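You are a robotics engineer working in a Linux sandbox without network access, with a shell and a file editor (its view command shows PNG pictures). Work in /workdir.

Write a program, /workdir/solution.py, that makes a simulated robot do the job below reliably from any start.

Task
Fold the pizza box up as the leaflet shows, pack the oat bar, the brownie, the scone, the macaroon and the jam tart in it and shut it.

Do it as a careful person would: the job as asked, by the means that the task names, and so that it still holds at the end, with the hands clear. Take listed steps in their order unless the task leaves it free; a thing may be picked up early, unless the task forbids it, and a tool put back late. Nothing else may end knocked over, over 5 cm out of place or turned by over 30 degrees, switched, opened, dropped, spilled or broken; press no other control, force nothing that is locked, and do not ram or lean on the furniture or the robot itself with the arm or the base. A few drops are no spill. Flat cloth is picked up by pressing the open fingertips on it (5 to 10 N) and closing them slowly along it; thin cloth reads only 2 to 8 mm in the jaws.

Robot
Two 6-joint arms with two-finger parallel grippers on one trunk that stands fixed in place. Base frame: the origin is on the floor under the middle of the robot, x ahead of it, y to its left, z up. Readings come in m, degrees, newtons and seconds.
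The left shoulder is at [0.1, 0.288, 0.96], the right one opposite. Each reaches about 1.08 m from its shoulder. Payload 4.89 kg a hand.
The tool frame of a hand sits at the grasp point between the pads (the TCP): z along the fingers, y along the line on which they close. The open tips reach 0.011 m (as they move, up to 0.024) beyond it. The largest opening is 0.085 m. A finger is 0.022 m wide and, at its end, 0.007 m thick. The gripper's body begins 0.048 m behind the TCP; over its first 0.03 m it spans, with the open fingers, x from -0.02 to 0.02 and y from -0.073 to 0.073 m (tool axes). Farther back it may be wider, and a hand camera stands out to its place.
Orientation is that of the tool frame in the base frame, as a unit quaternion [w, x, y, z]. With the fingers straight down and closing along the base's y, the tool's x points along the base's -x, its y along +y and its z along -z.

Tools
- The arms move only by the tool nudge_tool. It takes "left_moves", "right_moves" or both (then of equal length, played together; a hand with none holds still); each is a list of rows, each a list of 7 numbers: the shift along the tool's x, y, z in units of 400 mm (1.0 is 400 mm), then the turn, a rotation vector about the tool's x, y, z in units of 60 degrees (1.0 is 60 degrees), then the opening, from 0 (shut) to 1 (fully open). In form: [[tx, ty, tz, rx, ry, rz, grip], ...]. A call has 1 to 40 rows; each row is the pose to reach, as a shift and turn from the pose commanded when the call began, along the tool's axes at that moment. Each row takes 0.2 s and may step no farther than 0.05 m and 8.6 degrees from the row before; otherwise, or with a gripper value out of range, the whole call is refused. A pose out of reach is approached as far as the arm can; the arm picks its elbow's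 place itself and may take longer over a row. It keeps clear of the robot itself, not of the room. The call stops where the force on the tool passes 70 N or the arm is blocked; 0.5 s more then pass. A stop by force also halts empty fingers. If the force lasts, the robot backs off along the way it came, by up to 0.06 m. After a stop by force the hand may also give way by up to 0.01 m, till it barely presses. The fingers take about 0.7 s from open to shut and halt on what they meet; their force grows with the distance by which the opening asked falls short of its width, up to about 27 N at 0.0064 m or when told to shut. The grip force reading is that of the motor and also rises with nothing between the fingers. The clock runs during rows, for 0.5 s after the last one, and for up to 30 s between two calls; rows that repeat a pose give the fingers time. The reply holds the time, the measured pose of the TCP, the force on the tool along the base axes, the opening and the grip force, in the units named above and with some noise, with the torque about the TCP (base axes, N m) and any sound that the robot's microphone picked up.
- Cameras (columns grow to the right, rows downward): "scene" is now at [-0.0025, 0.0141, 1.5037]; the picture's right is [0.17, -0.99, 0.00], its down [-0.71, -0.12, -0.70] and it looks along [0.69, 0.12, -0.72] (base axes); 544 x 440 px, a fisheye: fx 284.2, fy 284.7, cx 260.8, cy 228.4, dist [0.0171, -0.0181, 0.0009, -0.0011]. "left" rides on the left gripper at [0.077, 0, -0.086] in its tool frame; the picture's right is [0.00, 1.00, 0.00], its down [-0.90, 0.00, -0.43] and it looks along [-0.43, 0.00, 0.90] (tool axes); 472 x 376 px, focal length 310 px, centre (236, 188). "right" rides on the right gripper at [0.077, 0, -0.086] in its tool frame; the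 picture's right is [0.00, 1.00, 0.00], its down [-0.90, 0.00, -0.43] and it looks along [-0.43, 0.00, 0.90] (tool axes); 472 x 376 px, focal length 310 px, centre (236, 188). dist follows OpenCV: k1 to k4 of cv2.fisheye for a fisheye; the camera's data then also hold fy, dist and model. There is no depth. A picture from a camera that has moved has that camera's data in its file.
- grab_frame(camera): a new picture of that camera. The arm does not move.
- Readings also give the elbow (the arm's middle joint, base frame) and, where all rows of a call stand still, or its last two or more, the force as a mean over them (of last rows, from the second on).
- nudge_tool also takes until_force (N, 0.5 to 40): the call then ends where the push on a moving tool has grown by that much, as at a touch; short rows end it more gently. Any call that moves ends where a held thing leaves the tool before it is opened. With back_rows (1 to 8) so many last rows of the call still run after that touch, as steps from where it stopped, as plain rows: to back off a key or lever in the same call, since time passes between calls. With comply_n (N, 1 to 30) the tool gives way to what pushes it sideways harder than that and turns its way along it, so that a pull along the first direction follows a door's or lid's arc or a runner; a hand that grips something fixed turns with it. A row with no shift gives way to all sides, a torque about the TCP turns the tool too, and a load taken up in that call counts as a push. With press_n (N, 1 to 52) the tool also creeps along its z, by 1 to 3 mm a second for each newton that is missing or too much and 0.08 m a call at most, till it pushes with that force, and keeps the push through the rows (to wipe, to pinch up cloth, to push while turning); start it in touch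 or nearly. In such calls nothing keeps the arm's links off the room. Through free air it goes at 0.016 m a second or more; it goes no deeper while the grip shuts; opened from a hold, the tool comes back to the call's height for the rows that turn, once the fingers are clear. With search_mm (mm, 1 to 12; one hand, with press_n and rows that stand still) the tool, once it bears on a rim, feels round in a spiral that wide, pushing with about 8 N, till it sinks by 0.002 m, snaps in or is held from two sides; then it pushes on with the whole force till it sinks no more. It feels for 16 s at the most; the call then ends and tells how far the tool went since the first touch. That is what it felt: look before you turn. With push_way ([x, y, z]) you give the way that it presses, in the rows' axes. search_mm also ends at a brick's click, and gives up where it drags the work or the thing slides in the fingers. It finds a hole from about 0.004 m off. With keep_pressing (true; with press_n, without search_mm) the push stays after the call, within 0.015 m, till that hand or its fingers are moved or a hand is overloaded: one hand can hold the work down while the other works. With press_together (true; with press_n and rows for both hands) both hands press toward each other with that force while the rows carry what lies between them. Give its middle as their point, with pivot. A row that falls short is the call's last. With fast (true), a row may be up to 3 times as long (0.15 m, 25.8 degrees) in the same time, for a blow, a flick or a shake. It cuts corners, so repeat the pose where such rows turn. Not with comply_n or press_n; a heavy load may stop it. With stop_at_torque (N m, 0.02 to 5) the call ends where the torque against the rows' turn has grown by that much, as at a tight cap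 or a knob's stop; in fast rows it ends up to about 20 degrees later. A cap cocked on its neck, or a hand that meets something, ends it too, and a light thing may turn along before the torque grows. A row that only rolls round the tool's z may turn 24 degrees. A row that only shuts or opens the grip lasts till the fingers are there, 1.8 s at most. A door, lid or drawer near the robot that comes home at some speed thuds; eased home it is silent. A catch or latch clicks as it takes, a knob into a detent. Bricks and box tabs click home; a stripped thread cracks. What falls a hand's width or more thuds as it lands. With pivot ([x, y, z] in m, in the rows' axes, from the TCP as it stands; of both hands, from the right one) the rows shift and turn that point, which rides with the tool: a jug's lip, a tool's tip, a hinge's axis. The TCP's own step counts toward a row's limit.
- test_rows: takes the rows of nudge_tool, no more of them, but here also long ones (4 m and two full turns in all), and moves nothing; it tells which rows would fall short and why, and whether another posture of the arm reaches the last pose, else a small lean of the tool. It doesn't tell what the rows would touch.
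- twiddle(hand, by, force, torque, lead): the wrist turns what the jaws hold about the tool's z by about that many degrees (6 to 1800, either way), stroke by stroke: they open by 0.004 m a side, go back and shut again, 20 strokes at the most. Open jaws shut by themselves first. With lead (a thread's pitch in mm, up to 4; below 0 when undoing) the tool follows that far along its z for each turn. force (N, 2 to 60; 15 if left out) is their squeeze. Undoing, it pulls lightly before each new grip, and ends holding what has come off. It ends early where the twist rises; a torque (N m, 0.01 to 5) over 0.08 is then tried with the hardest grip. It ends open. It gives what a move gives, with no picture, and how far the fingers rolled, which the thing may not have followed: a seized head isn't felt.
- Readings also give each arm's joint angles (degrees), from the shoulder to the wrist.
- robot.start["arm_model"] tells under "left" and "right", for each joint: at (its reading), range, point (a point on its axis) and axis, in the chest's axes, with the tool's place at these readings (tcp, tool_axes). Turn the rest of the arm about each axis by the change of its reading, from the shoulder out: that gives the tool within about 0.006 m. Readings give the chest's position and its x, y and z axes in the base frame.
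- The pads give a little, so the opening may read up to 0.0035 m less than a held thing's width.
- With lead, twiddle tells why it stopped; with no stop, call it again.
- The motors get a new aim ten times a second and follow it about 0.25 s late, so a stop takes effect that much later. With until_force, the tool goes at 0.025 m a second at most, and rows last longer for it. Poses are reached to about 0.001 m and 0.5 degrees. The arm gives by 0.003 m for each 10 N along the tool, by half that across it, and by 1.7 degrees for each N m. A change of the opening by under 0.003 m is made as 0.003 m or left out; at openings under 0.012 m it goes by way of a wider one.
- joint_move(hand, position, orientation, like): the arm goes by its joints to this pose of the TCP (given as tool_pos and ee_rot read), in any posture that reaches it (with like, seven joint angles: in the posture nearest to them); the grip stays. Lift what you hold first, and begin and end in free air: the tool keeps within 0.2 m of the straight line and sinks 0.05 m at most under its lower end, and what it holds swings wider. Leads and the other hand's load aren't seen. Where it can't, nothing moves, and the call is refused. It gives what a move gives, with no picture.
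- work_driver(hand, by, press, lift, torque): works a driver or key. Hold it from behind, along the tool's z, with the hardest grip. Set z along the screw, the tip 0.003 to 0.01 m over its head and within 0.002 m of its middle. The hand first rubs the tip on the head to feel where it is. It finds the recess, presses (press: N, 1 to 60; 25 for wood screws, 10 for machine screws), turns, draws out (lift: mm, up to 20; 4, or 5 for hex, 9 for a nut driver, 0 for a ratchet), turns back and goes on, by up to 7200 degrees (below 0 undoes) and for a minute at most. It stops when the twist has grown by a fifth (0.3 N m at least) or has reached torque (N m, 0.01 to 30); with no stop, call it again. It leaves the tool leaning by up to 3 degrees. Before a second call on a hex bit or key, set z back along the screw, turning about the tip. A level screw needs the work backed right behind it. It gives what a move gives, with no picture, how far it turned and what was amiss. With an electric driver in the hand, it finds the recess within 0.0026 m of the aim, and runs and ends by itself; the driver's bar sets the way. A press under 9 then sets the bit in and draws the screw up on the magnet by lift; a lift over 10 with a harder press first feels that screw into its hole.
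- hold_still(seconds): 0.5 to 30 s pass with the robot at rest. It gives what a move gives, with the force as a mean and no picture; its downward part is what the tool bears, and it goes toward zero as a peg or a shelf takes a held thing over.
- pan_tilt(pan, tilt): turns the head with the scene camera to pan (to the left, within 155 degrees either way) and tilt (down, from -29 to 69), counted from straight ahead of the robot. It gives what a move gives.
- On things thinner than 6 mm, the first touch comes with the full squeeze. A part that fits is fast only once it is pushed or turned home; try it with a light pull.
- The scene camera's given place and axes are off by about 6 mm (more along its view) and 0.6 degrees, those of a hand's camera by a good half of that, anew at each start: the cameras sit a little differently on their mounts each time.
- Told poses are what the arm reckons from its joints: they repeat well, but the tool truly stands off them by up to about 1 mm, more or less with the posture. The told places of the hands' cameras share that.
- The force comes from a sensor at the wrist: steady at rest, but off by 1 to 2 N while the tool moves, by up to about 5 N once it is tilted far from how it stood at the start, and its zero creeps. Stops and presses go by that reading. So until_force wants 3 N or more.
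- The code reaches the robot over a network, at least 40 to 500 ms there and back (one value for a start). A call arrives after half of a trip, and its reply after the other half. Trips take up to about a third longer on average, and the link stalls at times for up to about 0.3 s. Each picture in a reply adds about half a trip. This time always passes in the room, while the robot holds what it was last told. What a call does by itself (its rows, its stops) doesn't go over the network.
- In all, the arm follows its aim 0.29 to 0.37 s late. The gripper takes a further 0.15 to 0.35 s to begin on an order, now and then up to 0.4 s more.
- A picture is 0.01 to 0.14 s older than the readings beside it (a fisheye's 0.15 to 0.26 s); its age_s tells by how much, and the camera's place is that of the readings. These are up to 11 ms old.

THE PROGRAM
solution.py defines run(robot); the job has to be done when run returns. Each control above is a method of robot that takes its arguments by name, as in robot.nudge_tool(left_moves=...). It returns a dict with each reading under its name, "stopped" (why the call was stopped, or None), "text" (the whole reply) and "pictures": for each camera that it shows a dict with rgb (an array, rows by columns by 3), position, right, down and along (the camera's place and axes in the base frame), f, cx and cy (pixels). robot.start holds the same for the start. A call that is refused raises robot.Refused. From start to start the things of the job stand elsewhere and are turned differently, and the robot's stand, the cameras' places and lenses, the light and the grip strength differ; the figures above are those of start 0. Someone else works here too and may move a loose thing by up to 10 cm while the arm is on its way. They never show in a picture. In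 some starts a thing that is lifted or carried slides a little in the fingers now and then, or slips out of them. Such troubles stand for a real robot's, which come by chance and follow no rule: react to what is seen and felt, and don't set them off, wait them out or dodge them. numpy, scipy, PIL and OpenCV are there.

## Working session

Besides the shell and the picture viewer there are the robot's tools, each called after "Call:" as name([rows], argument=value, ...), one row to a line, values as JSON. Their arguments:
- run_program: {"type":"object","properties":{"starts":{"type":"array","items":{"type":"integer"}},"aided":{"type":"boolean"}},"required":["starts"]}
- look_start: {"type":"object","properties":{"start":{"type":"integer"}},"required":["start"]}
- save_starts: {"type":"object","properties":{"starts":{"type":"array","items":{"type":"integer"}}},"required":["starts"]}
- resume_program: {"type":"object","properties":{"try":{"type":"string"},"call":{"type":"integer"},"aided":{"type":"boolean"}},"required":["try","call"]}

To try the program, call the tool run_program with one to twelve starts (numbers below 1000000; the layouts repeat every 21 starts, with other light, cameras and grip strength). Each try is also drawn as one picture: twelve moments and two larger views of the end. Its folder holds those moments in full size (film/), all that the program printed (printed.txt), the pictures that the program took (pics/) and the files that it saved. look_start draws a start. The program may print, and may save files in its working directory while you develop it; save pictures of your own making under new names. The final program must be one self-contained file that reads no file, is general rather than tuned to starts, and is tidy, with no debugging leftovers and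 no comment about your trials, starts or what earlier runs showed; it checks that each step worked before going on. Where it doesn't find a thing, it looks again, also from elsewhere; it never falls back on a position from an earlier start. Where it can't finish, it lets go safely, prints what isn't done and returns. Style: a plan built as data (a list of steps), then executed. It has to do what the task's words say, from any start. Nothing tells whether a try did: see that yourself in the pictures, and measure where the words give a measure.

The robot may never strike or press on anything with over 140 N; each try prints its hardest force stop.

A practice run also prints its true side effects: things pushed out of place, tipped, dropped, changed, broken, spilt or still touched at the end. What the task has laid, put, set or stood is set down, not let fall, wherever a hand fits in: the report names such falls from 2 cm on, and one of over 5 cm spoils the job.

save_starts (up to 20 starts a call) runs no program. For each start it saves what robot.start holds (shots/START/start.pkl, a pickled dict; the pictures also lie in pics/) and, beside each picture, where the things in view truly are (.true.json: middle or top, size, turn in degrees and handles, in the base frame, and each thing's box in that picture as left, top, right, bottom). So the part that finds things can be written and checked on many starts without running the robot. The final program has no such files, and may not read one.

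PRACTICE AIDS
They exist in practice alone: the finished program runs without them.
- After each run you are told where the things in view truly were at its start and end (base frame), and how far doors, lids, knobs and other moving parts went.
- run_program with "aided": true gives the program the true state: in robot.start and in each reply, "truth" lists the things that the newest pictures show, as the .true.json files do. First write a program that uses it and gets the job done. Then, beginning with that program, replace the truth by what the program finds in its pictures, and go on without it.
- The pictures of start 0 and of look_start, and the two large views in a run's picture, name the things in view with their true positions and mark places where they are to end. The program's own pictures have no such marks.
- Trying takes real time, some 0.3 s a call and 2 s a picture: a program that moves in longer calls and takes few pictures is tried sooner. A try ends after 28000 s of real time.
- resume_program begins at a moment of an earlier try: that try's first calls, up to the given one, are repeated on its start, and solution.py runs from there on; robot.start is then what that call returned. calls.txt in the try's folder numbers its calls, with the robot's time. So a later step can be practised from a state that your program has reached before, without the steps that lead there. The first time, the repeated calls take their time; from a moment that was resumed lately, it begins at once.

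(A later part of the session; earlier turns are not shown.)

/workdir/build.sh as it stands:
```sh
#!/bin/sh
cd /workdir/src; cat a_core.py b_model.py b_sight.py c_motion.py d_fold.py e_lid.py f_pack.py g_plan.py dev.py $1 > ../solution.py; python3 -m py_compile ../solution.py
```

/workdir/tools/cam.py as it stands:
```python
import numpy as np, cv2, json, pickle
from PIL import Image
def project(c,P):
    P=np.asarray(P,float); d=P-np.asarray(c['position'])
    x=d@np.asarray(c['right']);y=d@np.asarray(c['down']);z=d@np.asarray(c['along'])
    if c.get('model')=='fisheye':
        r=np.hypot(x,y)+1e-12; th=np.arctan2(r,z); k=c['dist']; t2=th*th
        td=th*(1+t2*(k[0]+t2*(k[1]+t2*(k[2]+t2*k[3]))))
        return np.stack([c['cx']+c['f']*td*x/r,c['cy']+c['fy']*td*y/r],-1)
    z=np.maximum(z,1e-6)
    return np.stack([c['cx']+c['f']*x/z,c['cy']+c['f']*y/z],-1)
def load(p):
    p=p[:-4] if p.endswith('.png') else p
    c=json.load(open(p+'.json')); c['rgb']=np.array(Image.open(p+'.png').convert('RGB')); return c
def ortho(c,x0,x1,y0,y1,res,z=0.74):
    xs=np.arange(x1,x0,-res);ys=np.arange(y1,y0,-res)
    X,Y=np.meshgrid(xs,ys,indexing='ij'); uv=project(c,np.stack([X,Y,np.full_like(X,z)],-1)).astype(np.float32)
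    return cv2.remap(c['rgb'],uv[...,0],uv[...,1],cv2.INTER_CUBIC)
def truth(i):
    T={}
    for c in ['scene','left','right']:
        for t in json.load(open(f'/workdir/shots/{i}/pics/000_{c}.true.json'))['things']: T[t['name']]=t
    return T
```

```bash
cd /workdir; cat src/f_pack.py src/g_plan.py src/dev.py
```

```text
# ---------------------------------------------------------------- packing

class Kind(NamedTuple):
    size: tuple      # length, width, height
    turns: int       # it looks the same every so many degrees
    top: tuple       # the outline that shows from above: its height and size as shares, and how domed it is
    looks: tuple     # within that outline: ranges of hue, colourfulness and brightness, and the least grain
    sure: float      # the least score at which it counts as seen
    slot: tuple      # its place on the box's base
    heading: int     # how its length is turned there, so that the fingers have room beside it
    squeeze: float   # by how much the fingers shut on it: enough to hold it, too little to dent it


PASTRIES = {
    "oat bar": Kind((0.066, 0.036, 0.02), 180, (0.9, 0.97, 0), ((39, 56), (0.26, 0.48), (0.33, 1.05), 0.015), 0.42,
                    (0.0, -0.056), 0, 0.004),
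    "brownie": Kind((0.046, 0.046, 0.024), 90, (0.9, 0.925, 0), ((-25, 16), (0.018, 0.08), (0.13, 0.75), 0.018), 0.3,
                    (0.002, -0.006), 90, 0.003),
    "scone": Kind((0.05, 0.05, 0.025), 30, (0.67, 0.99, 0.3), ((32, 44), (0.21, 0.39), (0.34, 0.95), 0.018), 0.46,
                  (-0.053, 0.003), 0, 0.0042),
    "macaroon": Kind((0.044, 0.044, 0.026), 30, (0.42, 0.98, 0.9), ((49, 85), (0.15, 0.31), (0.45, 1.1), 0.045), 0.28,
                     (0.055, 0.003), 0, 0.0031),
    "jam tart": Kind((0.049, 0.049, 0.02), 30, (0.9, 0.775, 0), ((-25, 3), (0.08, 0.45), (0.12, 1.15), 0.0), 0.3,
                     (0.0, 0.051), 90, 0.0045),
}
SHADOW = 0.6     # how much of the light is left close under the hand
BOARD = 0.01
WOOD = ((18, 30), (0.08, 0.19), (0.2, 0.6), 0.0)


class Pastry(NamedTuple):
    foot: np.ndarray
    yaw: float


def pastry_block(name, pastry):
    length, width, height = PASTRIES[name].size
    centre = pastry.foot + height / 2 * Z
    if PASTRIES[name].turns < 90:
        return Block(centre, np.eye(3), np.zeros(3), width / 2)
    return Block(centre, turn(Z, pastry.yaw), np.array([length, width, height]) / 2)


def likeness(view, looks, light=1.0):
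    """For each pixel, from 0 to 1: how well its looks keep within these ranges."""
    hue, colourful, bright, grain = looks
    low, high = np.float32([hue, *np.log(np.array([colourful, bright]) * (light, 1)), (grain * light, 1)]).T
    beyond = (view.looks - np.clip(view.looks, low, high)) / np.float32([4, 0.16, 0.2, 0.01])
    return 1 / (1 + (beyond ** 2).sum(-1))


def top_outline(kind, pastry, eye):
    """Points all over, just inside and just outside the outline that a pastry shows to an eye, seen from its foot."""
    height, size, domed = kind.top
    rays = np.array([swing(X, Y, bearing)[0] for bearing in range(3, 360, 6)])
    halves = np.array(kind.size) * size / 2 + np.array([-0.0018, 0.0018])[:, None, None]
    inside, outside = rays / np.linalg.norm(rays / halves, np.inf if kind.turns >= 90 else 2, axis=2, keepdims=True)
    rings = np.array([inside * np.resize([0.25, 0.45, 0.65, 0.8], (len(rays), 1)), inside, outside])
    facing = cv2.Rodrigues(domed * cross(Z, unit(eye - pastry.foot)))[0]
    return rings @ (facing @ turn(Z, pastry.yaw)).T + height * kind.size[2] * Z


def fit_pastry(view, kind, alike, foot):
    """The place near a guess where a pastry's outline lies on edges with its looks inside, and how well it does."""
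    best = (-1.0, Pastry(foot, 0.0))
    for pitch, reach, yaws in ((0.002, 0.01, np.arange(0, kind.turns, 6)), (0.0005, 0.002, np.arange(-4, 5))):
        guess, best = best[1], (-1.0, None)
        feet = grid(guess.foot, X, (reach, reach), pitch).reshape(-1, 3)
        for yaw in guess.yaw + (yaws if kind.turns >= 90 else np.zeros(1)):
            rings = top_outline(kind, Pastry(foot, yaw), view.place)
            core, inside, outside = (view.pixels(feet[:, None] + ring) for ring in rings)
            change = view.at(inside, view.shades) - view.at(outside, view.shades)
            step = np.linalg.norm(uniform_filter1d(change, 5, axis=1, mode="wrap"), axis=-1)
            support = step / np.hypot(step, 1) * np.sqrt(view.at(inside, alike))
            scores = 0.6 * support.mean(1) + 0.4 * uniform_filter1d(support, 12, mode="wrap").min(1)
            scores *= view.at(core, alike).mean(1) ** 0.7
            if scores.max() > best[0]:
                best = (scores.max(), Pastry(feet[scores.argmax()], yaw))
    return best


def rate_pastries(view, table, carton, board):
    """Patches of a view that look like a pastry, each with how well its outline fits; the likeliest first."""
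    pitch, top = 0.003, table.corner[2]
    points = grid(table.corner + table.R @ (table.depth / 2, table.length / 2, 0.028), table.inward,
                  (table.depth / 2 + 0.02, table.length / 2), pitch)
    pixels, seen = view.pixels(points), view.sees(points) & (np.linalg.norm(points - view.place, axis=-1) < 0.42)
    radius = np.linalg.norm(grid(np.zeros(3), X, (0.045, 0.045), pitch), axis=-1)
    core, ring = (mask / mask.sum() for mask in (np.maximum(0.027 - np.maximum(radius, 0.015), 0), abs(radius - 0.04) < 0.006))
    wood = cv2.filter2D(view.at(pixels, likeness(view, WOOD)), -1, ring)
    whole, rated = grown(seen, -6) & (table.local(points)[..., 0] < table.depth - 0.02), []
    for name, kind in PASTRIES.items():
        alike = likeness(view, kind.looks)
        scores = cv2.filter2D(view.at(pixels, alike), -1, core - 0.5 * ring) * whole
        for _ in range(3):
            k = np.unravel_index(scores.argmax(), scores.shape)
            if scores[k] < 0.2:
                break
            on_board = wood[k] > 0.4 or (np.abs((points[k] - board.centre) @ board.R) < board.half)[:2].all()
            floor = top + (CARD if carton.contains(points[k]) else BOARD * on_board)
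            ray = points[k] - view.place
            foot = view.place + ray * (floor + 0.8 * kind.size[2] - view.place[2]) / ray[2]
            score, pastry = fit_pastry(view, kind, alike, np.array([*foot[:2], floor]))
            if shows(view, name, pastry):
                rated.append((score, name, pastry))
            scores[np.linalg.norm(points - points[k], axis=-1) < 0.03] = 0
    return sorted(rated, key=lambda entry: -entry[0])


def shows(view, name, pastry):
    return view.sees(pastry.foot + top_outline(PASTRIES[name], pastry, view.place)[-1]).mean() > 0.9


def spot_pastries(cell, hand):
    """Bring the pastries' places up to date from where a hand is. Returns those that it sees."""
    view, found = cell.view(hand), {}
    for score, name, pastry in rate_pastries(view, cell.table, cell.carton, cell.fixtures["board"]):
        apart = all(np.linalg.norm(pastry.foot - other.foot) > 0.03 for other in found.values())
        if score > PASTRIES[name].sure and apart and name not in found:
            found[name] = pastry
    probe_pastries(cell, found)
    cell.pastries = {name: pastry for name, pastry in cell.pastries.items() if not shows(view, name, pastry)} | found
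    return found


def search_from(cell, place):
    """The pastries seen from a fresh viewpoint over a place."""
    for _, option, body in cell.viewpoints(HANDS, np.array([*place[:2], cell.top + 0.02]), 0.3):
        now = cell.rig.aim[option.hand]
        if np.linalg.norm(now.p - option.poses[0].p) > 0.04 or degrees_between(now.R, option.poses[0].R) > 40:
            cell.make_way(option.hand, body)
            cell.travel(option.hand, option.poses[0])
            return spot_pastries(cell, option.hand)
    return {}


def seek(cell, name):
    """Look for a pastry where it was last, then on the board, in the box and all along the table."""
    table = cell.table
    places = [cell.pastries[name].foot] * 2 if name in cell.pastries else []
    places += [cell.fixtures["board"].centre, cell.carton.centre] * 2
    places += [table.corner + table.R @ (depth, along, 0) for along in np.arange(table.length - 0.18, 0.3, -0.2)
               for depth in (0.12, 0.3)]
    for place in places:
        if name in search_from(cell, place):
            return cell.pastries[name]
    raise Failed(f"the {name} was not found")


def twist(kind, degrees):
    """A turn of a pastry, less what leaves its shape the same."""
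    return (degrees + kind.turns / 2) % kind.turns - kind.turns / 2 if kind.turns >= 90 else 0.0


def rim(name, pastry):
    """Points round a pastry at half its height, as balls of no size."""
    kind = PASTRIES[name]
    ring = top_outline(kind._replace(top=(0.5, 1, 0)), pastry, pastry.foot + Z)[1:].mean(0)
    return np.c_[pastry.foot + ring, np.zeros(len(ring))]


def room_to_walls(carton, points):
    return 0.09 - np.abs((points[:, :3] - carton.at(0, -0.003)) @ np.stack([carton.x, carton.y], 1)).max()


def packed_blocks(cell):
    return [pastry_block(name, Pastry(cell.carton.at(*place), cell.carton.yaw + yaw))
            for name, (place, yaw) in cell.packed.items()]


def free_slots(cell, name):
    """Places in the box that leave a pastry room; the nearest to its own slot first."""
    kind, carton, rated, slots = PASTRIES[name], cell.carton, [], []
    own, blocks = carton.at(*kind.slot, CARD), packed_blocks(cell)
    points = rim(name, Pastry(own, carton.yaw + kind.heading))
    for shift in grid(np.zeros(3), carton.x, (0.12, 0.12), 0.003).reshape(-1, 3):
        moved = points + (*shift, 0)
        room = room_to_walls(carton, moved) - 0.003
        room = room if room < 0 else min(room, block_gap(moved, blocks))
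        if room > 0.003:
            rated.append((min(room, 0.006) - 0.3 * np.linalg.norm(shift), own + shift))
    for _, slot in sorted(rated, key=lambda entry: -entry[0]):
        if all(np.linalg.norm(slot - other) > 0.02 for other in slots):
            slots.append(slot)
    return slots[:5]


def transfer(cell, name, pastry, slot, facing, roll, lean, ease, unwind, detour):
    """The cost and the poses of taking a pastry to a slot: above it, round it, the carry, in the slot, above that.
    On the way the wrist may ease its lean, so that the pastry is set down on one edge first."""
    kind, carton = PASTRIES[name], cell.carton
    lengthwise = roll % kind.turns
    length, width = kind.size[1::-1] if lengthwise else kind.size[:2]
    grip, slot = width / STROKE, slot + length / 2 * math.sin(math.radians(ease)) * Z
    x, y = swing(X, Y, pastry.yaw + roll)
    R = axes(leaning(x, lean), x)
    tips = -R[:, 2] * tip_depth(grip) - 0.006 * math.tan(math.radians(lean)) * x
    offset = tips * [1, 1, 0] + (0.002 + tip_reach(R, -Z, grip)) * Z
    spin = (carton.yaw + kind.heading + facing - pastry.yaw - roll + lengthwise + 180) % 360 - 180
    spin -= unwind * 360 * np.sign(spin)
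    stops = np.array([pastry.foot, pastry.foot + detour * level(slot - pastry.foot), slot])
    stops[:, 2] = slot[2] + 0.061
    carry = []
    for t in np.linspace(0, 1, 7):
        share = max(1.5 * t - 0.5, 0) if detour else t
        turned = turn(Z, spin * share) @ turn(y, -math.copysign(ease * share, lean))
        foot = np.array([np.interp(t, (0, 1 / 3 if detour else 0, 1), column) for column in stops.T])
        carry.append(Pose(foot + turned @ offset, turned @ R, grip))
    take = Pose(pastry.foot + offset, R, min(1.0, grip + 0.018 / STROKE))
    put = Pose(slot + turned @ offset, turned @ R, grip + 0.007 / STROKE)
    cost = 0.0002 * abs(lean) + 0.0005 * ease + 0.00001 * abs(spin) + 0.01 * detour + 0.00002 * lengthwise
    return cost, [take.shifted(0.08 * Z), take, *carry, put, put.shifted(0.085 * Z)]


def go_to_pastry(cell, name, slots):
    """Choose a slot and a way of taking the pastry there, and bring that hand over the pastry."""
    kind, pastry = PASTRIES[name], cell.pastries[name]
    loose = [pastry_block(other, found) for other, found in cell.pastries.items() if other != name and other not in cell.packed]
    choices = [range(0, 360, min(kind.turns, 90)), (0, -12, 12, -24, 24, -34, 34, -43, 43), (0, 12, 22), (0, 1), (0, 0.15)]
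    for slot, facing in itertools.product(slots, range(0, 180, max(kind.turns, 45))):
        with contextlib.suppress(OutOfReach):
            return cell.alone(lambda _, *choice: transfer(cell, name, pastry, *choice), [[slot], (facing, facing + 180), *choices],
                              cell.carton.blocks() + packed_blocks(cell) + loose, without=["board"])
    raise OutOfReach(f"the fingers have no room to take the {name} to a free place")


def lower(rig, hand, pose, **options):
    """Let a hand gently down into a pose. Returns whether it got there, or nearly."""
    rig.move(hand, [pose.shifted(0.034 * Z)], step=0.015, **options)
    rig.move(hand, [pose], step=0.002, until_force=3.5, **options)
    note("down", rig.place(hand) - pose.p, rig.force(hand))
    return rig.place(hand)[2] < pose.p[2] + 0.01


def move_pastry(cell, name, slots):
    """Take a pastry to one of the slots, or back where it was if that goes wrong. Returns the slot."""
    rig, kind, pastry = cell.rig, PASTRIES[name], cell.pastries[name]
    hand, choice, _, _ = go_to_pastry(cell, name, slots)
    view = cell.view(hand)
    score, near = fit_pastry(view, kind, likeness(view, kind.looks, SHADOW), pastry.foot)
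    turned = twist(kind, near.yaw - pastry.yaw)
    note("pack", name, hand, choice[1:], round(score, 2), near.foot - pastry.foot, turned)
    if score < 0.9 * kind.sure or np.linalg.norm(near.foot - pastry.foot) > 0.007 or abs(turned) > 10:
        raise Failed(f"the {name} is not where it was")
    pastry = Pastry((pastry.foot + near.foot) / 2, pastry.yaw + turned / 2)
    above, take, *carry, put, _ = transfer(cell, name, pastry, *choice)[1]
    top_face = view.pixels(pastry.foot + top_outline(kind, pastry, take.p + take.R @ CAMERA_PLACE)[0] + rig.aim[hand].p - take.p)

    def still_held():
        if rig.grip_force(hand) < 0.6:
            view = cell.view(hand)
            seen = view.at(top_face[None], likeness(view, kind.looks, SHADOW)).mean()
            note("held?", seen)
            if seen < 0.35:
                raise Slipped(f"the {name} is not between the fingers")

    def set_down(pose):
        if not lower(rig, hand, pose, check=still_held):
            raise Failed(f"something is in the way of the {name}")
        rig.grip(hand, pose.grip, dwell=2)
        rig.shift(hand, 0.09 * Z, step=0.02)

    rig.move(hand, [above])
    if not lower(rig, hand, take):
        raise Failed(f"the fingers came down on the {name}")
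    rig.grip(hand, carry[0].grip - kind.squeeze / STROKE, dwell=4)
    rig.trail[hand].clear()
    try:
        for part in (carry[:1], carry[1:]):
            rig.move(hand, part, step=0.02, check=still_held)
            still_held()
        probe(cell, hand)
        cell.glance("scene")
        set_down(put)
    except Slipped:
        raise
    except Failed:
        rig.move(hand, [pose for pose in reversed(rig.trail[hand]) if pose.p[2] > carry[0].p[2] - 0.005], step=0.02, check=still_held)
        set_down(take)
        raise
    finally:
        rig.trail[hand].clear()
        cell.pastries[name] = Pastry(np.array([*rig.place(hand)[:2], cell.top]), 0.0)
    return choice[0]


def lies_in_box(cell, name, pastry):
    return room_to_walls(cell.carton, rim(name, pastry)) > -0.005


def stretch(place):
    return min(np.linalg.norm(place - shoulder) for shoulder in SHOULDER.values())


def pack(cell, name):
    """Set a pastry down in a free place in the box, by way of a nearer place on the board if it lies too far for that.
    One that comes to lie elsewhere in the box is put right once, if it can be."""
    cell.packed.pop(name, None)
    head_view(cell, cell.carton.centre)
    pastry, slots = seek(cell, name), free_slots(cell, name)
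    source = pastry.foot
    for attempt in range(3):
        inside = lies_in_box(cell, name, pastry)
        if inside and (attempt > 1 or slots and np.linalg.norm(pastry.foot - slots[0]) < 0.007):
            break
        try:
            slots = [move_pastry(cell, name, slots)]
        except OutOfReach:
            if inside:
                break
            nearer = [place for place in cell.vacated if stretch(place) < stretch(pastry.foot) - 0.03]
            move_pastry(cell, name, sorted(nearer, key=stretch))
        cell.look()
        pastry = seek(cell, name)
    if not lies_in_box(cell, name, pastry):
        raise Failed(f"the {name} does not come to lie in the box")
    carton = cell.carton
    if source[2] > cell.top + CARD + 0.002:
        cell.vacated.append(source)
    cell.packed[name] = (np.stack([carton.x, carton.y, Z]) @ (pastry.foot - carton.centre), pastry.yaw - carton.yaw)


def count_pastries(cell):
    """See each pastry in the box, and pack again any that is not."""
    missing = list(PASTRIES)
    for _ in range(3):
        found = search_from(cell, cell.carton.centre) if missing else {}
        missing = [name for name in missing if name not in found or not lies_in_box(cell, name, found[name])]
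    for name in missing:
        pack(cell, name)


# ---------------------------------------------------------------- the plan

class Step(NamedTuple):
    says: str
    action: object
    arguments: tuple = ()


AT_EDGE = 0.058     # from the table's edge to the base's middle while the lid has to overhang
BASE = [(0, 0), (0, 0.025), (0, -0.025), (0.02, 0.045), (0.02, -0.045), (-0.02, 0.045), (-0.02, -0.045)]
BASE_BACK = [(0, -0.02), (0, -0.04), (0.025, -0.035), (-0.02, -0.035), (0, 0)]
BASE_FRONT = [(0, 0.02), (0, 0.04), (0.025, 0.035), (-0.02, 0.035), (0, 0)]
LID = [(0, -0.23), (0.02, -0.23), (0, -0.19), (-0.02, -0.2), (0, -0.27)]

PLAN = [
    Step("find the blank", survey),
    Step("fold the near side up", fold_up, ("near side", (-0.05, 0, 0.05, -0.07), [(0.02, 0.02), (0.04, 0), *BASE], 81, 75)),
    Step("draw the blank to the table's edge", slide, ("near side", AT_EDGE, 0.245, 0.04, 0.39)),
    Step("fold the far side up", fold_up, ("far side", (0.05, 0, -0.05), [(-0.018, -0.02), (-0.018, 0.02), *BASE], 81, 75)),
    Step("fold the far front ear in", fold_ear, ("far front ear", BASE_BACK, 147)),
    Step("fold the near front ear in", fold_ear, ("near front ear", BASE_BACK, 147)),
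    Step("fold the near back ear in", fold_ear, ("near back ear", BASE_FRONT, 153)),
    Step("fold the far back ear in", fold_ear, ("far back ear", BASE_FRONT, 153)),
    Step("stand the front wall up", raise_front, (BASE_BACK,)),
    Step("roll the front wall over its ears and lock it", roll_wall, (BASE_BACK,)),
    Step("bring the lid within reach of both hands", slide, ("front wall", AT_EDGE, 0.13, 0.13)),
    Step("fold the back wall up", raise_lid, (BASE_FRONT, 1)),
    Step("lay the lid on the table", lay_lid, (BASE_FRONT,)),
    Step("fold the near wing up", fold_up, ("near wing", (0.012, 0.05, -0.025, -0.05), LID, 90.5, 86.5)),
    Step("fold the far wing up", fold_up, ("far wing", (-0.012, -0.05, 0.025, 0.05), LID, 90.5, 86.5)),
    Step("fold the flap up", fold_up, ("flap", (0, 0.025), LID, 71, 64)),
    Step("raise the lid", raise_lid, (BASE_FRONT, 9)),
    Step("push the box fully onto the table", slide, ("front wall", 0.11, 0.14, 0.13)),
    *(Step(f"pack the {name}", pack, (name,)) for name in PASTRIES),
    Step("see that all five are in the box", count_pastries),
    Step("shut the lid", shut_lid),
    Step("take the hands away", clear_hands),
]
ATTEMPTS = 5


def withdraw(cell):
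    """Take both hands out of whatever they are at, the holding one last."""
    for hand in sorted(HANDS, key=lambda hand: hand == cell.holder) if cell.table else ():
        try:
            if hand == cell.holder:
                cell.let_go()
            cell.rig.back_out(hand, cell.top + CLEAR)
        except Failed as trouble:
            print(f"while backing out, {trouble}")


def carry_out(cell, step):
    for attempt in range(ATTEMPTS):
        cell.doubt = 0.003 * attempt
        try:
            if attempt and step.action is not survey:
                find_again(cell)
            if step.action not in (slide, clear_hands) and adrift(cell, 0.03):
                slide(cell, *cell.berth[0])
            step.action(cell, *step.arguments)
            return True
        except (Failed, cell.rig.robot.Refused) as trouble:
            print(f"{step.says}: {trouble}")
            if isinstance(trouble, Blocked):
                cell.widen()
            withdraw(cell)
    return False


def run(robot):
    cell = Cell(robot)
    for done, step in enumerate(PLAN):
        if not carry_out(cell, step):
            print("Not done:", "; ".join(rest.says for rest in PLAN[done:]))
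            return
    print("The box is folded, packed and shut.")


# ---- development aids
NAMES={n:'pizza box '+n.replace('near wing','right lid wing').replace('far wing','left lid wing').replace('near','right').replace('far','left').replace('flap','lid flap') for n in PANELS if n!='base'}
SHORT={n:''.join(w[0] for w in n.split()) for n in NAMES}; SHORT.update({'far wing':'fwg','near wing':'nwg','flap':'flap','lid':'lid'})
SEEN={}; LOG=[]; TRUTH={}
def note(*a): say('   #',*[np.round(x,4) if isinstance(x,(np.ndarray,float)) else x for x in a])
def say(*a): TRACE.append(' '.join(map(str,a)))
def truth_of(cell,r):
    T={t['name']:t for t in r.get('truth',[])}; TRUTH.update(T)
    ch={SHORT[n]:round(T[k]['now']) for n,k in NAMES.items() if k in T and abs(T[k]['now']-SEEN.get(n,0))>(0.6 if STEP[0].startswith('shut') else 1.5)}
    SEEN.update({n:T[k]['now'] for n,k in NAMES.items() if k in T and SHORT[n] in ch})
    if ch: say('     true',ch)
    return T
def true_pose(T):
    M={'pizza box':('centre',0,0),'pizza box right side':('pivot',-0.0915,0),'pizza box left side':('pivot',0.0915,0),'pizza box front wall':('pivot',0,0.0965),'pizza box back wall':('pivot',0,-0.0965)}
    A=np.array([v[1:] for k,v in M.items() if k in T]); B=np.array([T[k][v[0]][:2] for k,v in M.items() if k in T])
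    if len(A)<2: return None
    a,b=A-A.mean(0),B-B.mean(0); psi=math.degrees(math.atan2((a[:,0]*b[:,1]-a[:,1]*b[:,0]).sum(),(a*b).sum()))
    return B.mean(0)-turn(Z,psi)[:2,:2]@A.mean(0),psi
VAR=[0]
def variant(k): return (VAR[0]>>k)&1
def probe(cell,cam=None):
    if cam: cell.view(cam)
def probe_pastries(cell,found):
    T=getattr(cell,'T',{})
    say('     spot',len(LOG)-1,{n:(((p.foot-[*T[n]['centre'][:2],T[n]['foot_top_z'][0]])*1000).round().tolist() if n in T else '?') for n,p in found.items()},'missed',[n for n in PASTRIES if n in T and n not in found])
def _view(self,camera):
    self.rig.wait(0.6); r=self.rig.robot.grab_frame(camera=camera); self.T=truth_of(self,r)
    v=View(camera,r['pictures'][camera],np.vstack([self.body(h) for h in HANDS]),self.mounts[camera])
    self.whites[camera].append(v.palest()); v.white=np.median(self.whites[camera],0)
    LOG.append(dict(camera=camera,picture=r['pictures'][camera],arms=v.arms,mount=self.mounts[camera].copy(),truth=self.T,step=STEP[0],t=self.rig.reading.get('t'),
                    carton=self.carton and (self.carton.centre,self.carton.yaw,dict(self.carton.angles)),table=self.table and tuple(self.table),fixtures={k:tuple(b) for k,b in self.fixtures.items()},
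                    pastries={k:tuple(b) for k,b in self.pastries.items()},packed=dict(self.packed),aim={h:tuple(p) for h,p in self.rig.aim.items()}))
    return v
Cell.view=_view
def error(cell):
    tp=true_pose(getattr(cell,'T',{}))
    return '' if tp is None else 'err %s %.1f'%(((cell.carton.centre[:2]-tp[0])*1000).round(1),cell.carton.yaw-tp[1])
_fit=Cell.fit
def fit_logged(self,view,watch):
    c=self.carton; ok=_fit(self,view,watch); LOG[-1]['watch']=watch
    say('     look',len(LOG)-1,view.name,'ok' if ok else 'BAD','moved',((self.carton.centre-c.centre)*1000).round(1)[:2],error(self),{SHORT[n]:round(self.carton.angles[n]) for o in watch for n in o} or '')
    return ok
Cell.fit=fit_logged
STEP=['']; SNAPS={}; TRACE=[]; COUNT=[0]; RESUME=None; ONLY=None
class Proxy:
    def __init__(s,robot): s._r=robot; s.start=dict(robot.start); s.Refused=robot.Refused
    def __getattr__(s,name):
        def call(**k):
            import inspect
            r=getattr(s._r,name)(**k); COUNT[0]+=1
            h=[h for h in HANDS if h+'_moves' in k]; f=lambda v,n=4:np.round(np.array(v,float),n).tolist()
            who='<'.join(x.function for x in inspect.stack(0)[1:6] if x.function not in('move','shift','carry_out','run'))
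            line=f"{COUNT[0]} {r.get('t','')} {name if not h else h[0]} {who}"
            if h and name!='test_rows':
                h=h[0]; o={a:b for a,b in k.items() if 'moves' not in a and a!='push_way'}
                line+=f" n{len(k[h+'_moves'])} {o or ''} p{f(r[h+'_tool_pos'])} F{f(r[h+'_force'],1)} w{r[h+'_gripper_width']} g{r[h+'_finger_force']} oF{f(r[OTHER[h]+'_force'],0)} {r['stopped'] or ''} {[l for l in r['text'].splitlines() if l.startswith('heard') or 'short' in l or 'reach' in l] or ''}"
            TRACE.append(line); return r
        return call
def snapshot(cell):
    d={k:v for k,v in cell.__dict__.items() if k not in('rig','T','carton','table','fixtures','pastries')}
    d.update(carton=cell.carton and (cell.carton.centre,cell.carton.yaw,dict(cell.carton.angles)),table=cell.table and tuple(cell.table),fixtures={k:tuple(b) for k,b in cell.fixtures.items()},pastries={k:tuple(b) for k,b in cell.pastries.items()},aim={h:tuple(p) for h,p in cell.rig.aim.items()},offset=cell.rig.offset,call=COUNT[0])
    import copy; return copy.deepcopy(d)
def restore(cell,d):
    d=dict(d); COUNT[0]=d.pop('call'); aim=d.pop('aim',None); d.pop('step',None)
    cell.rig.offset=d.pop('offset',cell.rig.offset); d['mounts']={k:np.r_[v,0,0][:8] for k,v in d['mounts'].items()}
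    if aim: cell.rig.aim={h:Pose(*p) for h,p in aim.items()}
    d.update(carton=Carton(*d['carton']),table=Table(*d['table']),fixtures={k:Block(*b) for k,b in d['fixtures'].items()},pastries={k:Pastry(*b) for k,b in d['pastries'].items()})
    cell.__dict__.update(d)
_carry_out=carry_out
def carry_out(cell,step):
    global RESUME
    if RESUME:
        if step.says!=RESUME['step']: return True
        restore(cell,RESUME); RESUME=None
    if STEP[0] and STEP[0]==ONLY: SNAPS[step.says]=snapshot(cell); raise SystemExit
    SNAPS[step.says]=snapshot(cell); TRACE.append('== '+step.says)
    STEP[0]=step.says; ok=_carry_out(cell,step)
    if step.action is survey and ok:
        say('    #',error(cell),'top %.4f'%cell.top,'table',cell.table.corner[:2].round(3),round(cell.table.length,3),round(cell.table.depth,3),{h[0]:(o[:2]*1000).round(1).tolist() for h,o in cell.rig.offset.items()})
    return ok
_run=run
_print=print
def print(*a): say('!!',*a); _print(*a)
def run(robot):
    import pickle
    robot=Proxy(robot); VAR[0]=int(np.asarray(robot.start['pictures']['left']['rgb'],np.int64).sum()%4) if not RESUME else 3; say('variant',VAR[0])
    if RESUME: robot.start['pictures']={h:dict(rgb=np.zeros((376,472,3),np.uint8),**RESUME['lens'][h]) for h in HANDS}
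    lens={h:{k:v for k,v in robot.start['pictures'][h].items() if k!='rgb'} for h in HANDS}
    try: _run(robot)
    except SystemExit: pass
    finally:
        with open('log.pkl','wb') as f: pickle.dump(LOG,f)
        with open('snaps.pkl','wb') as f: pickle.dump({k:{**v,'lens':lens} for k,v in SNAPS.items()},f)
        with open('trace.txt','w') as f: f.write('\n'.join(TRACE)+'\n')
```

```bash
cd /workdir; ./build.sh; (timeout 400 python3 tools/m2.py 14v > /tmp/o14.txt 2>&1 &) ; timeout 400 python3 tools/m2.py 0v > /tmp/o0.txt 2>&1; sleep 10; tail -32 /tmp/o0.txt; tail -32 /tmp/o14.txt
```

```text
T57 cpu0.9 find the blank l(0, 0, 1)g48 []
T122 cpu3.4 fold the near side up l(-0.05, 0, 0, 1)H22 l(-0.07, 0, -15, 1)k22 [(39, 58), (37, 57), (40, 124)]
T146 cpu0.7 draw the blank to the table's edge l(0, 0, 1)g61 [(27, 104), (21, 67)]
T217 cpu3.0 fold the far side up l(0.05, 0, 0, 1)H63 l(0.05, 0, 0, 1)k32 [(25, 65), (19, 67), (26, 73)]
T242 cpu0.3 fold the far front ear in l(1, 0)k21 []
T277 cpu0.8 fold the near front ear in l(-1, 0)k23 [(22, 77)]
T330 cpu1.1 fold the near back ear in r(-1, 0)H28 [(15, 117)]
T361 cpu0.8 fold the far back ear in r(1, -8)k29 [(15, 117)]
T438 cpu1.7 stand the front wall up l(0, 0, 0, 1)H44 l(22, 0, 1)H33 [(27, 82), (26, 82)]
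T484 cpu1.4 roll the front wall over its ears and lock it l(0.04, 12, -1)k39 [(38, 53)]
T507 cpu0.5 bring the lid within reach of both hands l(0, 0, 1)g65 [(49, 55), (50, 52)]
T549 cpu1.7 fold the back wall up r(0, 56, 0)H128 [(10, 57), (10, 65)]
T567 cpu1.5 lay the lid on the table r(0, 0, 1)k72 [(27, 65)]
T637 cpu3.2 fold the near wing up r(0.012, 0, 0, 1)H38 r(0.05, 0, 0, 1)k23 [(24, 45), (27, 53), (27, 53)]
T710 cpu2.2 fold the far wing up r(-0.05, 0, 0, -1)k26 r(-0.05, 0, 0, -1)H22 [(27, 59), (14, 45)]
T764 cpu3.9 fold the flap up r(0, 0, 0, 1)k54 r(0, 0, 0, 1)k25 [(17, 71), (14, 91)]
T810 cpu1.7 raise the lid r(0, 56, 180)H107 [(11, 62), (20, 62)]
T833 cpu0.5 push the box fully onto the table l(0, 0, 1)g65 [(50, 51), (53, 85)]
T868 cpu1.5 pack the oat bar l(0, 90, -12, 12, 0, 0)g19 [(60, 106)]
T902 cpu2.2 pack the brownie l(0, 180, -12, 0, 0, 0)g17 [(60, 106)]
T938 cpu3.8 pack the scone l(180, 270, 0, 0, 0, 0)g10 [(53, 85)]
T973 cpu4.7 pack the macaroon l(180, 30, 0, 0, 0, 0)g13 [(53, 85)]
T1011 cpu6.8 pack the jam tart l(0, 300, 0, 0, 0, 0)g12 [(60, 106)]
T1012 cpu0.1 see that all five are in the box []
lid (-35, -0.04, 30, 0.04) (0, 24, 0, 1) 56 45 2520
T1078 cpu14.5 shut the lid [(52, 61), (53, 38), (88, 121)]
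T1086 cpu0.3 take the hands away []
0 ok sim 1086 calls 721 cpu 63 looks 38 weakest [(10, 57), (10, 65), (11, 62)]
T52 cpu0.8 find the blank r(0, 0, 1)g48 []
T127 cpu1.8 fold the near side up l(-0.07, 5, 0, 1)H21 l(-0.05, 28, 0, 1)H43 [(47, 78), (44, 85), (17, 69)]
T158 cpu0.6 draw the blank to the table's edge r(0, 0, 1)g60 [(29, 94), (24, 60)]
T233 cpu1.6 fold the far side up r(-0.05, -8, 0, -1)H29 r(-0.05, -12, -28, -1)k31 [(21, 58), (19, 57), (14, 59)]
T275 cpu0.4 fold the far front ear in r(1, 0)H16 [(19, 65)]
T323 cpu0.7 fold the near front ear in l(-1, 0)H32 [(36, 116)]
T371 cpu0.4 fold the near back ear in r(-1, -8)H29 [(16, 54)]
T407 cpu0.4 fold the far back ear in r(1, 0)k39 [(18, 58)]
T487 cpu1.2 stand the front wall up l(0, 0, 12, 1)H38 l(22, 28, 1)H40 [(18, 80), (36, 109)]
T548 cpu1.1 roll the front wall over its ears and lock it r(0.04, 12, 1)H32 [(19, 61)]
T576 cpu0.6 bring the lid within reach of both hands r(0, 0, 1)g65 [(54, 82), (36, 56)]
T623 cpu1.6 fold the back wall up r(-35, 56, 0)H92 [(14, 59), (12, 72)]
T641 cpu1.0 lay the lid on the table r(0, 0, 1)k72 [(27, 66)]
T707 cpu2.3 fold the near wing up l(-0.05, 0, -12, -1)H20 l(-0.05, 0, -15, -1)k21 [(9, 59), (9, 59), (9, 59)]
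T793 cpu1.5 fold the far wing up r(-0.05, 5, 0, -1)H26 r(-0.05, 0, 0, -1)k34 [(26, 59), (26, 60), (15, 80)]
T844 cpu1.0 fold the flap up r(0, 0, 0, 1)k63 r(0, 0, 0, 1)k31 [(17, 68), (16, 80)]
T895 cpu1.6 raise the lid r(-35, 56, 90)H78 [(9, 58), (27, 58)]
T920 cpu0.5 push the box fully onto the table r(0, 0, 1)g65 [(39, 54), (52, 136)]
T952 cpu2.3 pack the oat bar r(180, 0, 0, 0, 0, 0)g11 [(52, 136)]
T986 cpu2.1 pack the brownie r(0, 90, 0, 0, 0, 0)g12 [(52, 136)]
T1032 cpu4.4 pack the scone r(180, 120, 0, 0, 0, 0)g10 [(52, 136)]
T1071 cpu5.1 pack the macaroon r(0, 60, 0, 0, 0, 0)g13 [(45, 61)]
T1108 cpu5.8 pack the jam tart r(0, 150, 0, 0, 0, 0)g12 [(52, 136)]
T1109 cpu0.1 see that all five are in the box []
lid (0, 0, 30, 0.04) (-0.045, 24, 0, 1) 27 22 594
T1177 cpu5.4 shut the lid [(61, 108), (5, 14), (85, 81)]
T1184 cpu0.1 take the hands away []
14 ok sim 1184 calls 771 cpu 44 looks 40 weakest [(5, 14), (9, 59), (9, 59)]
```

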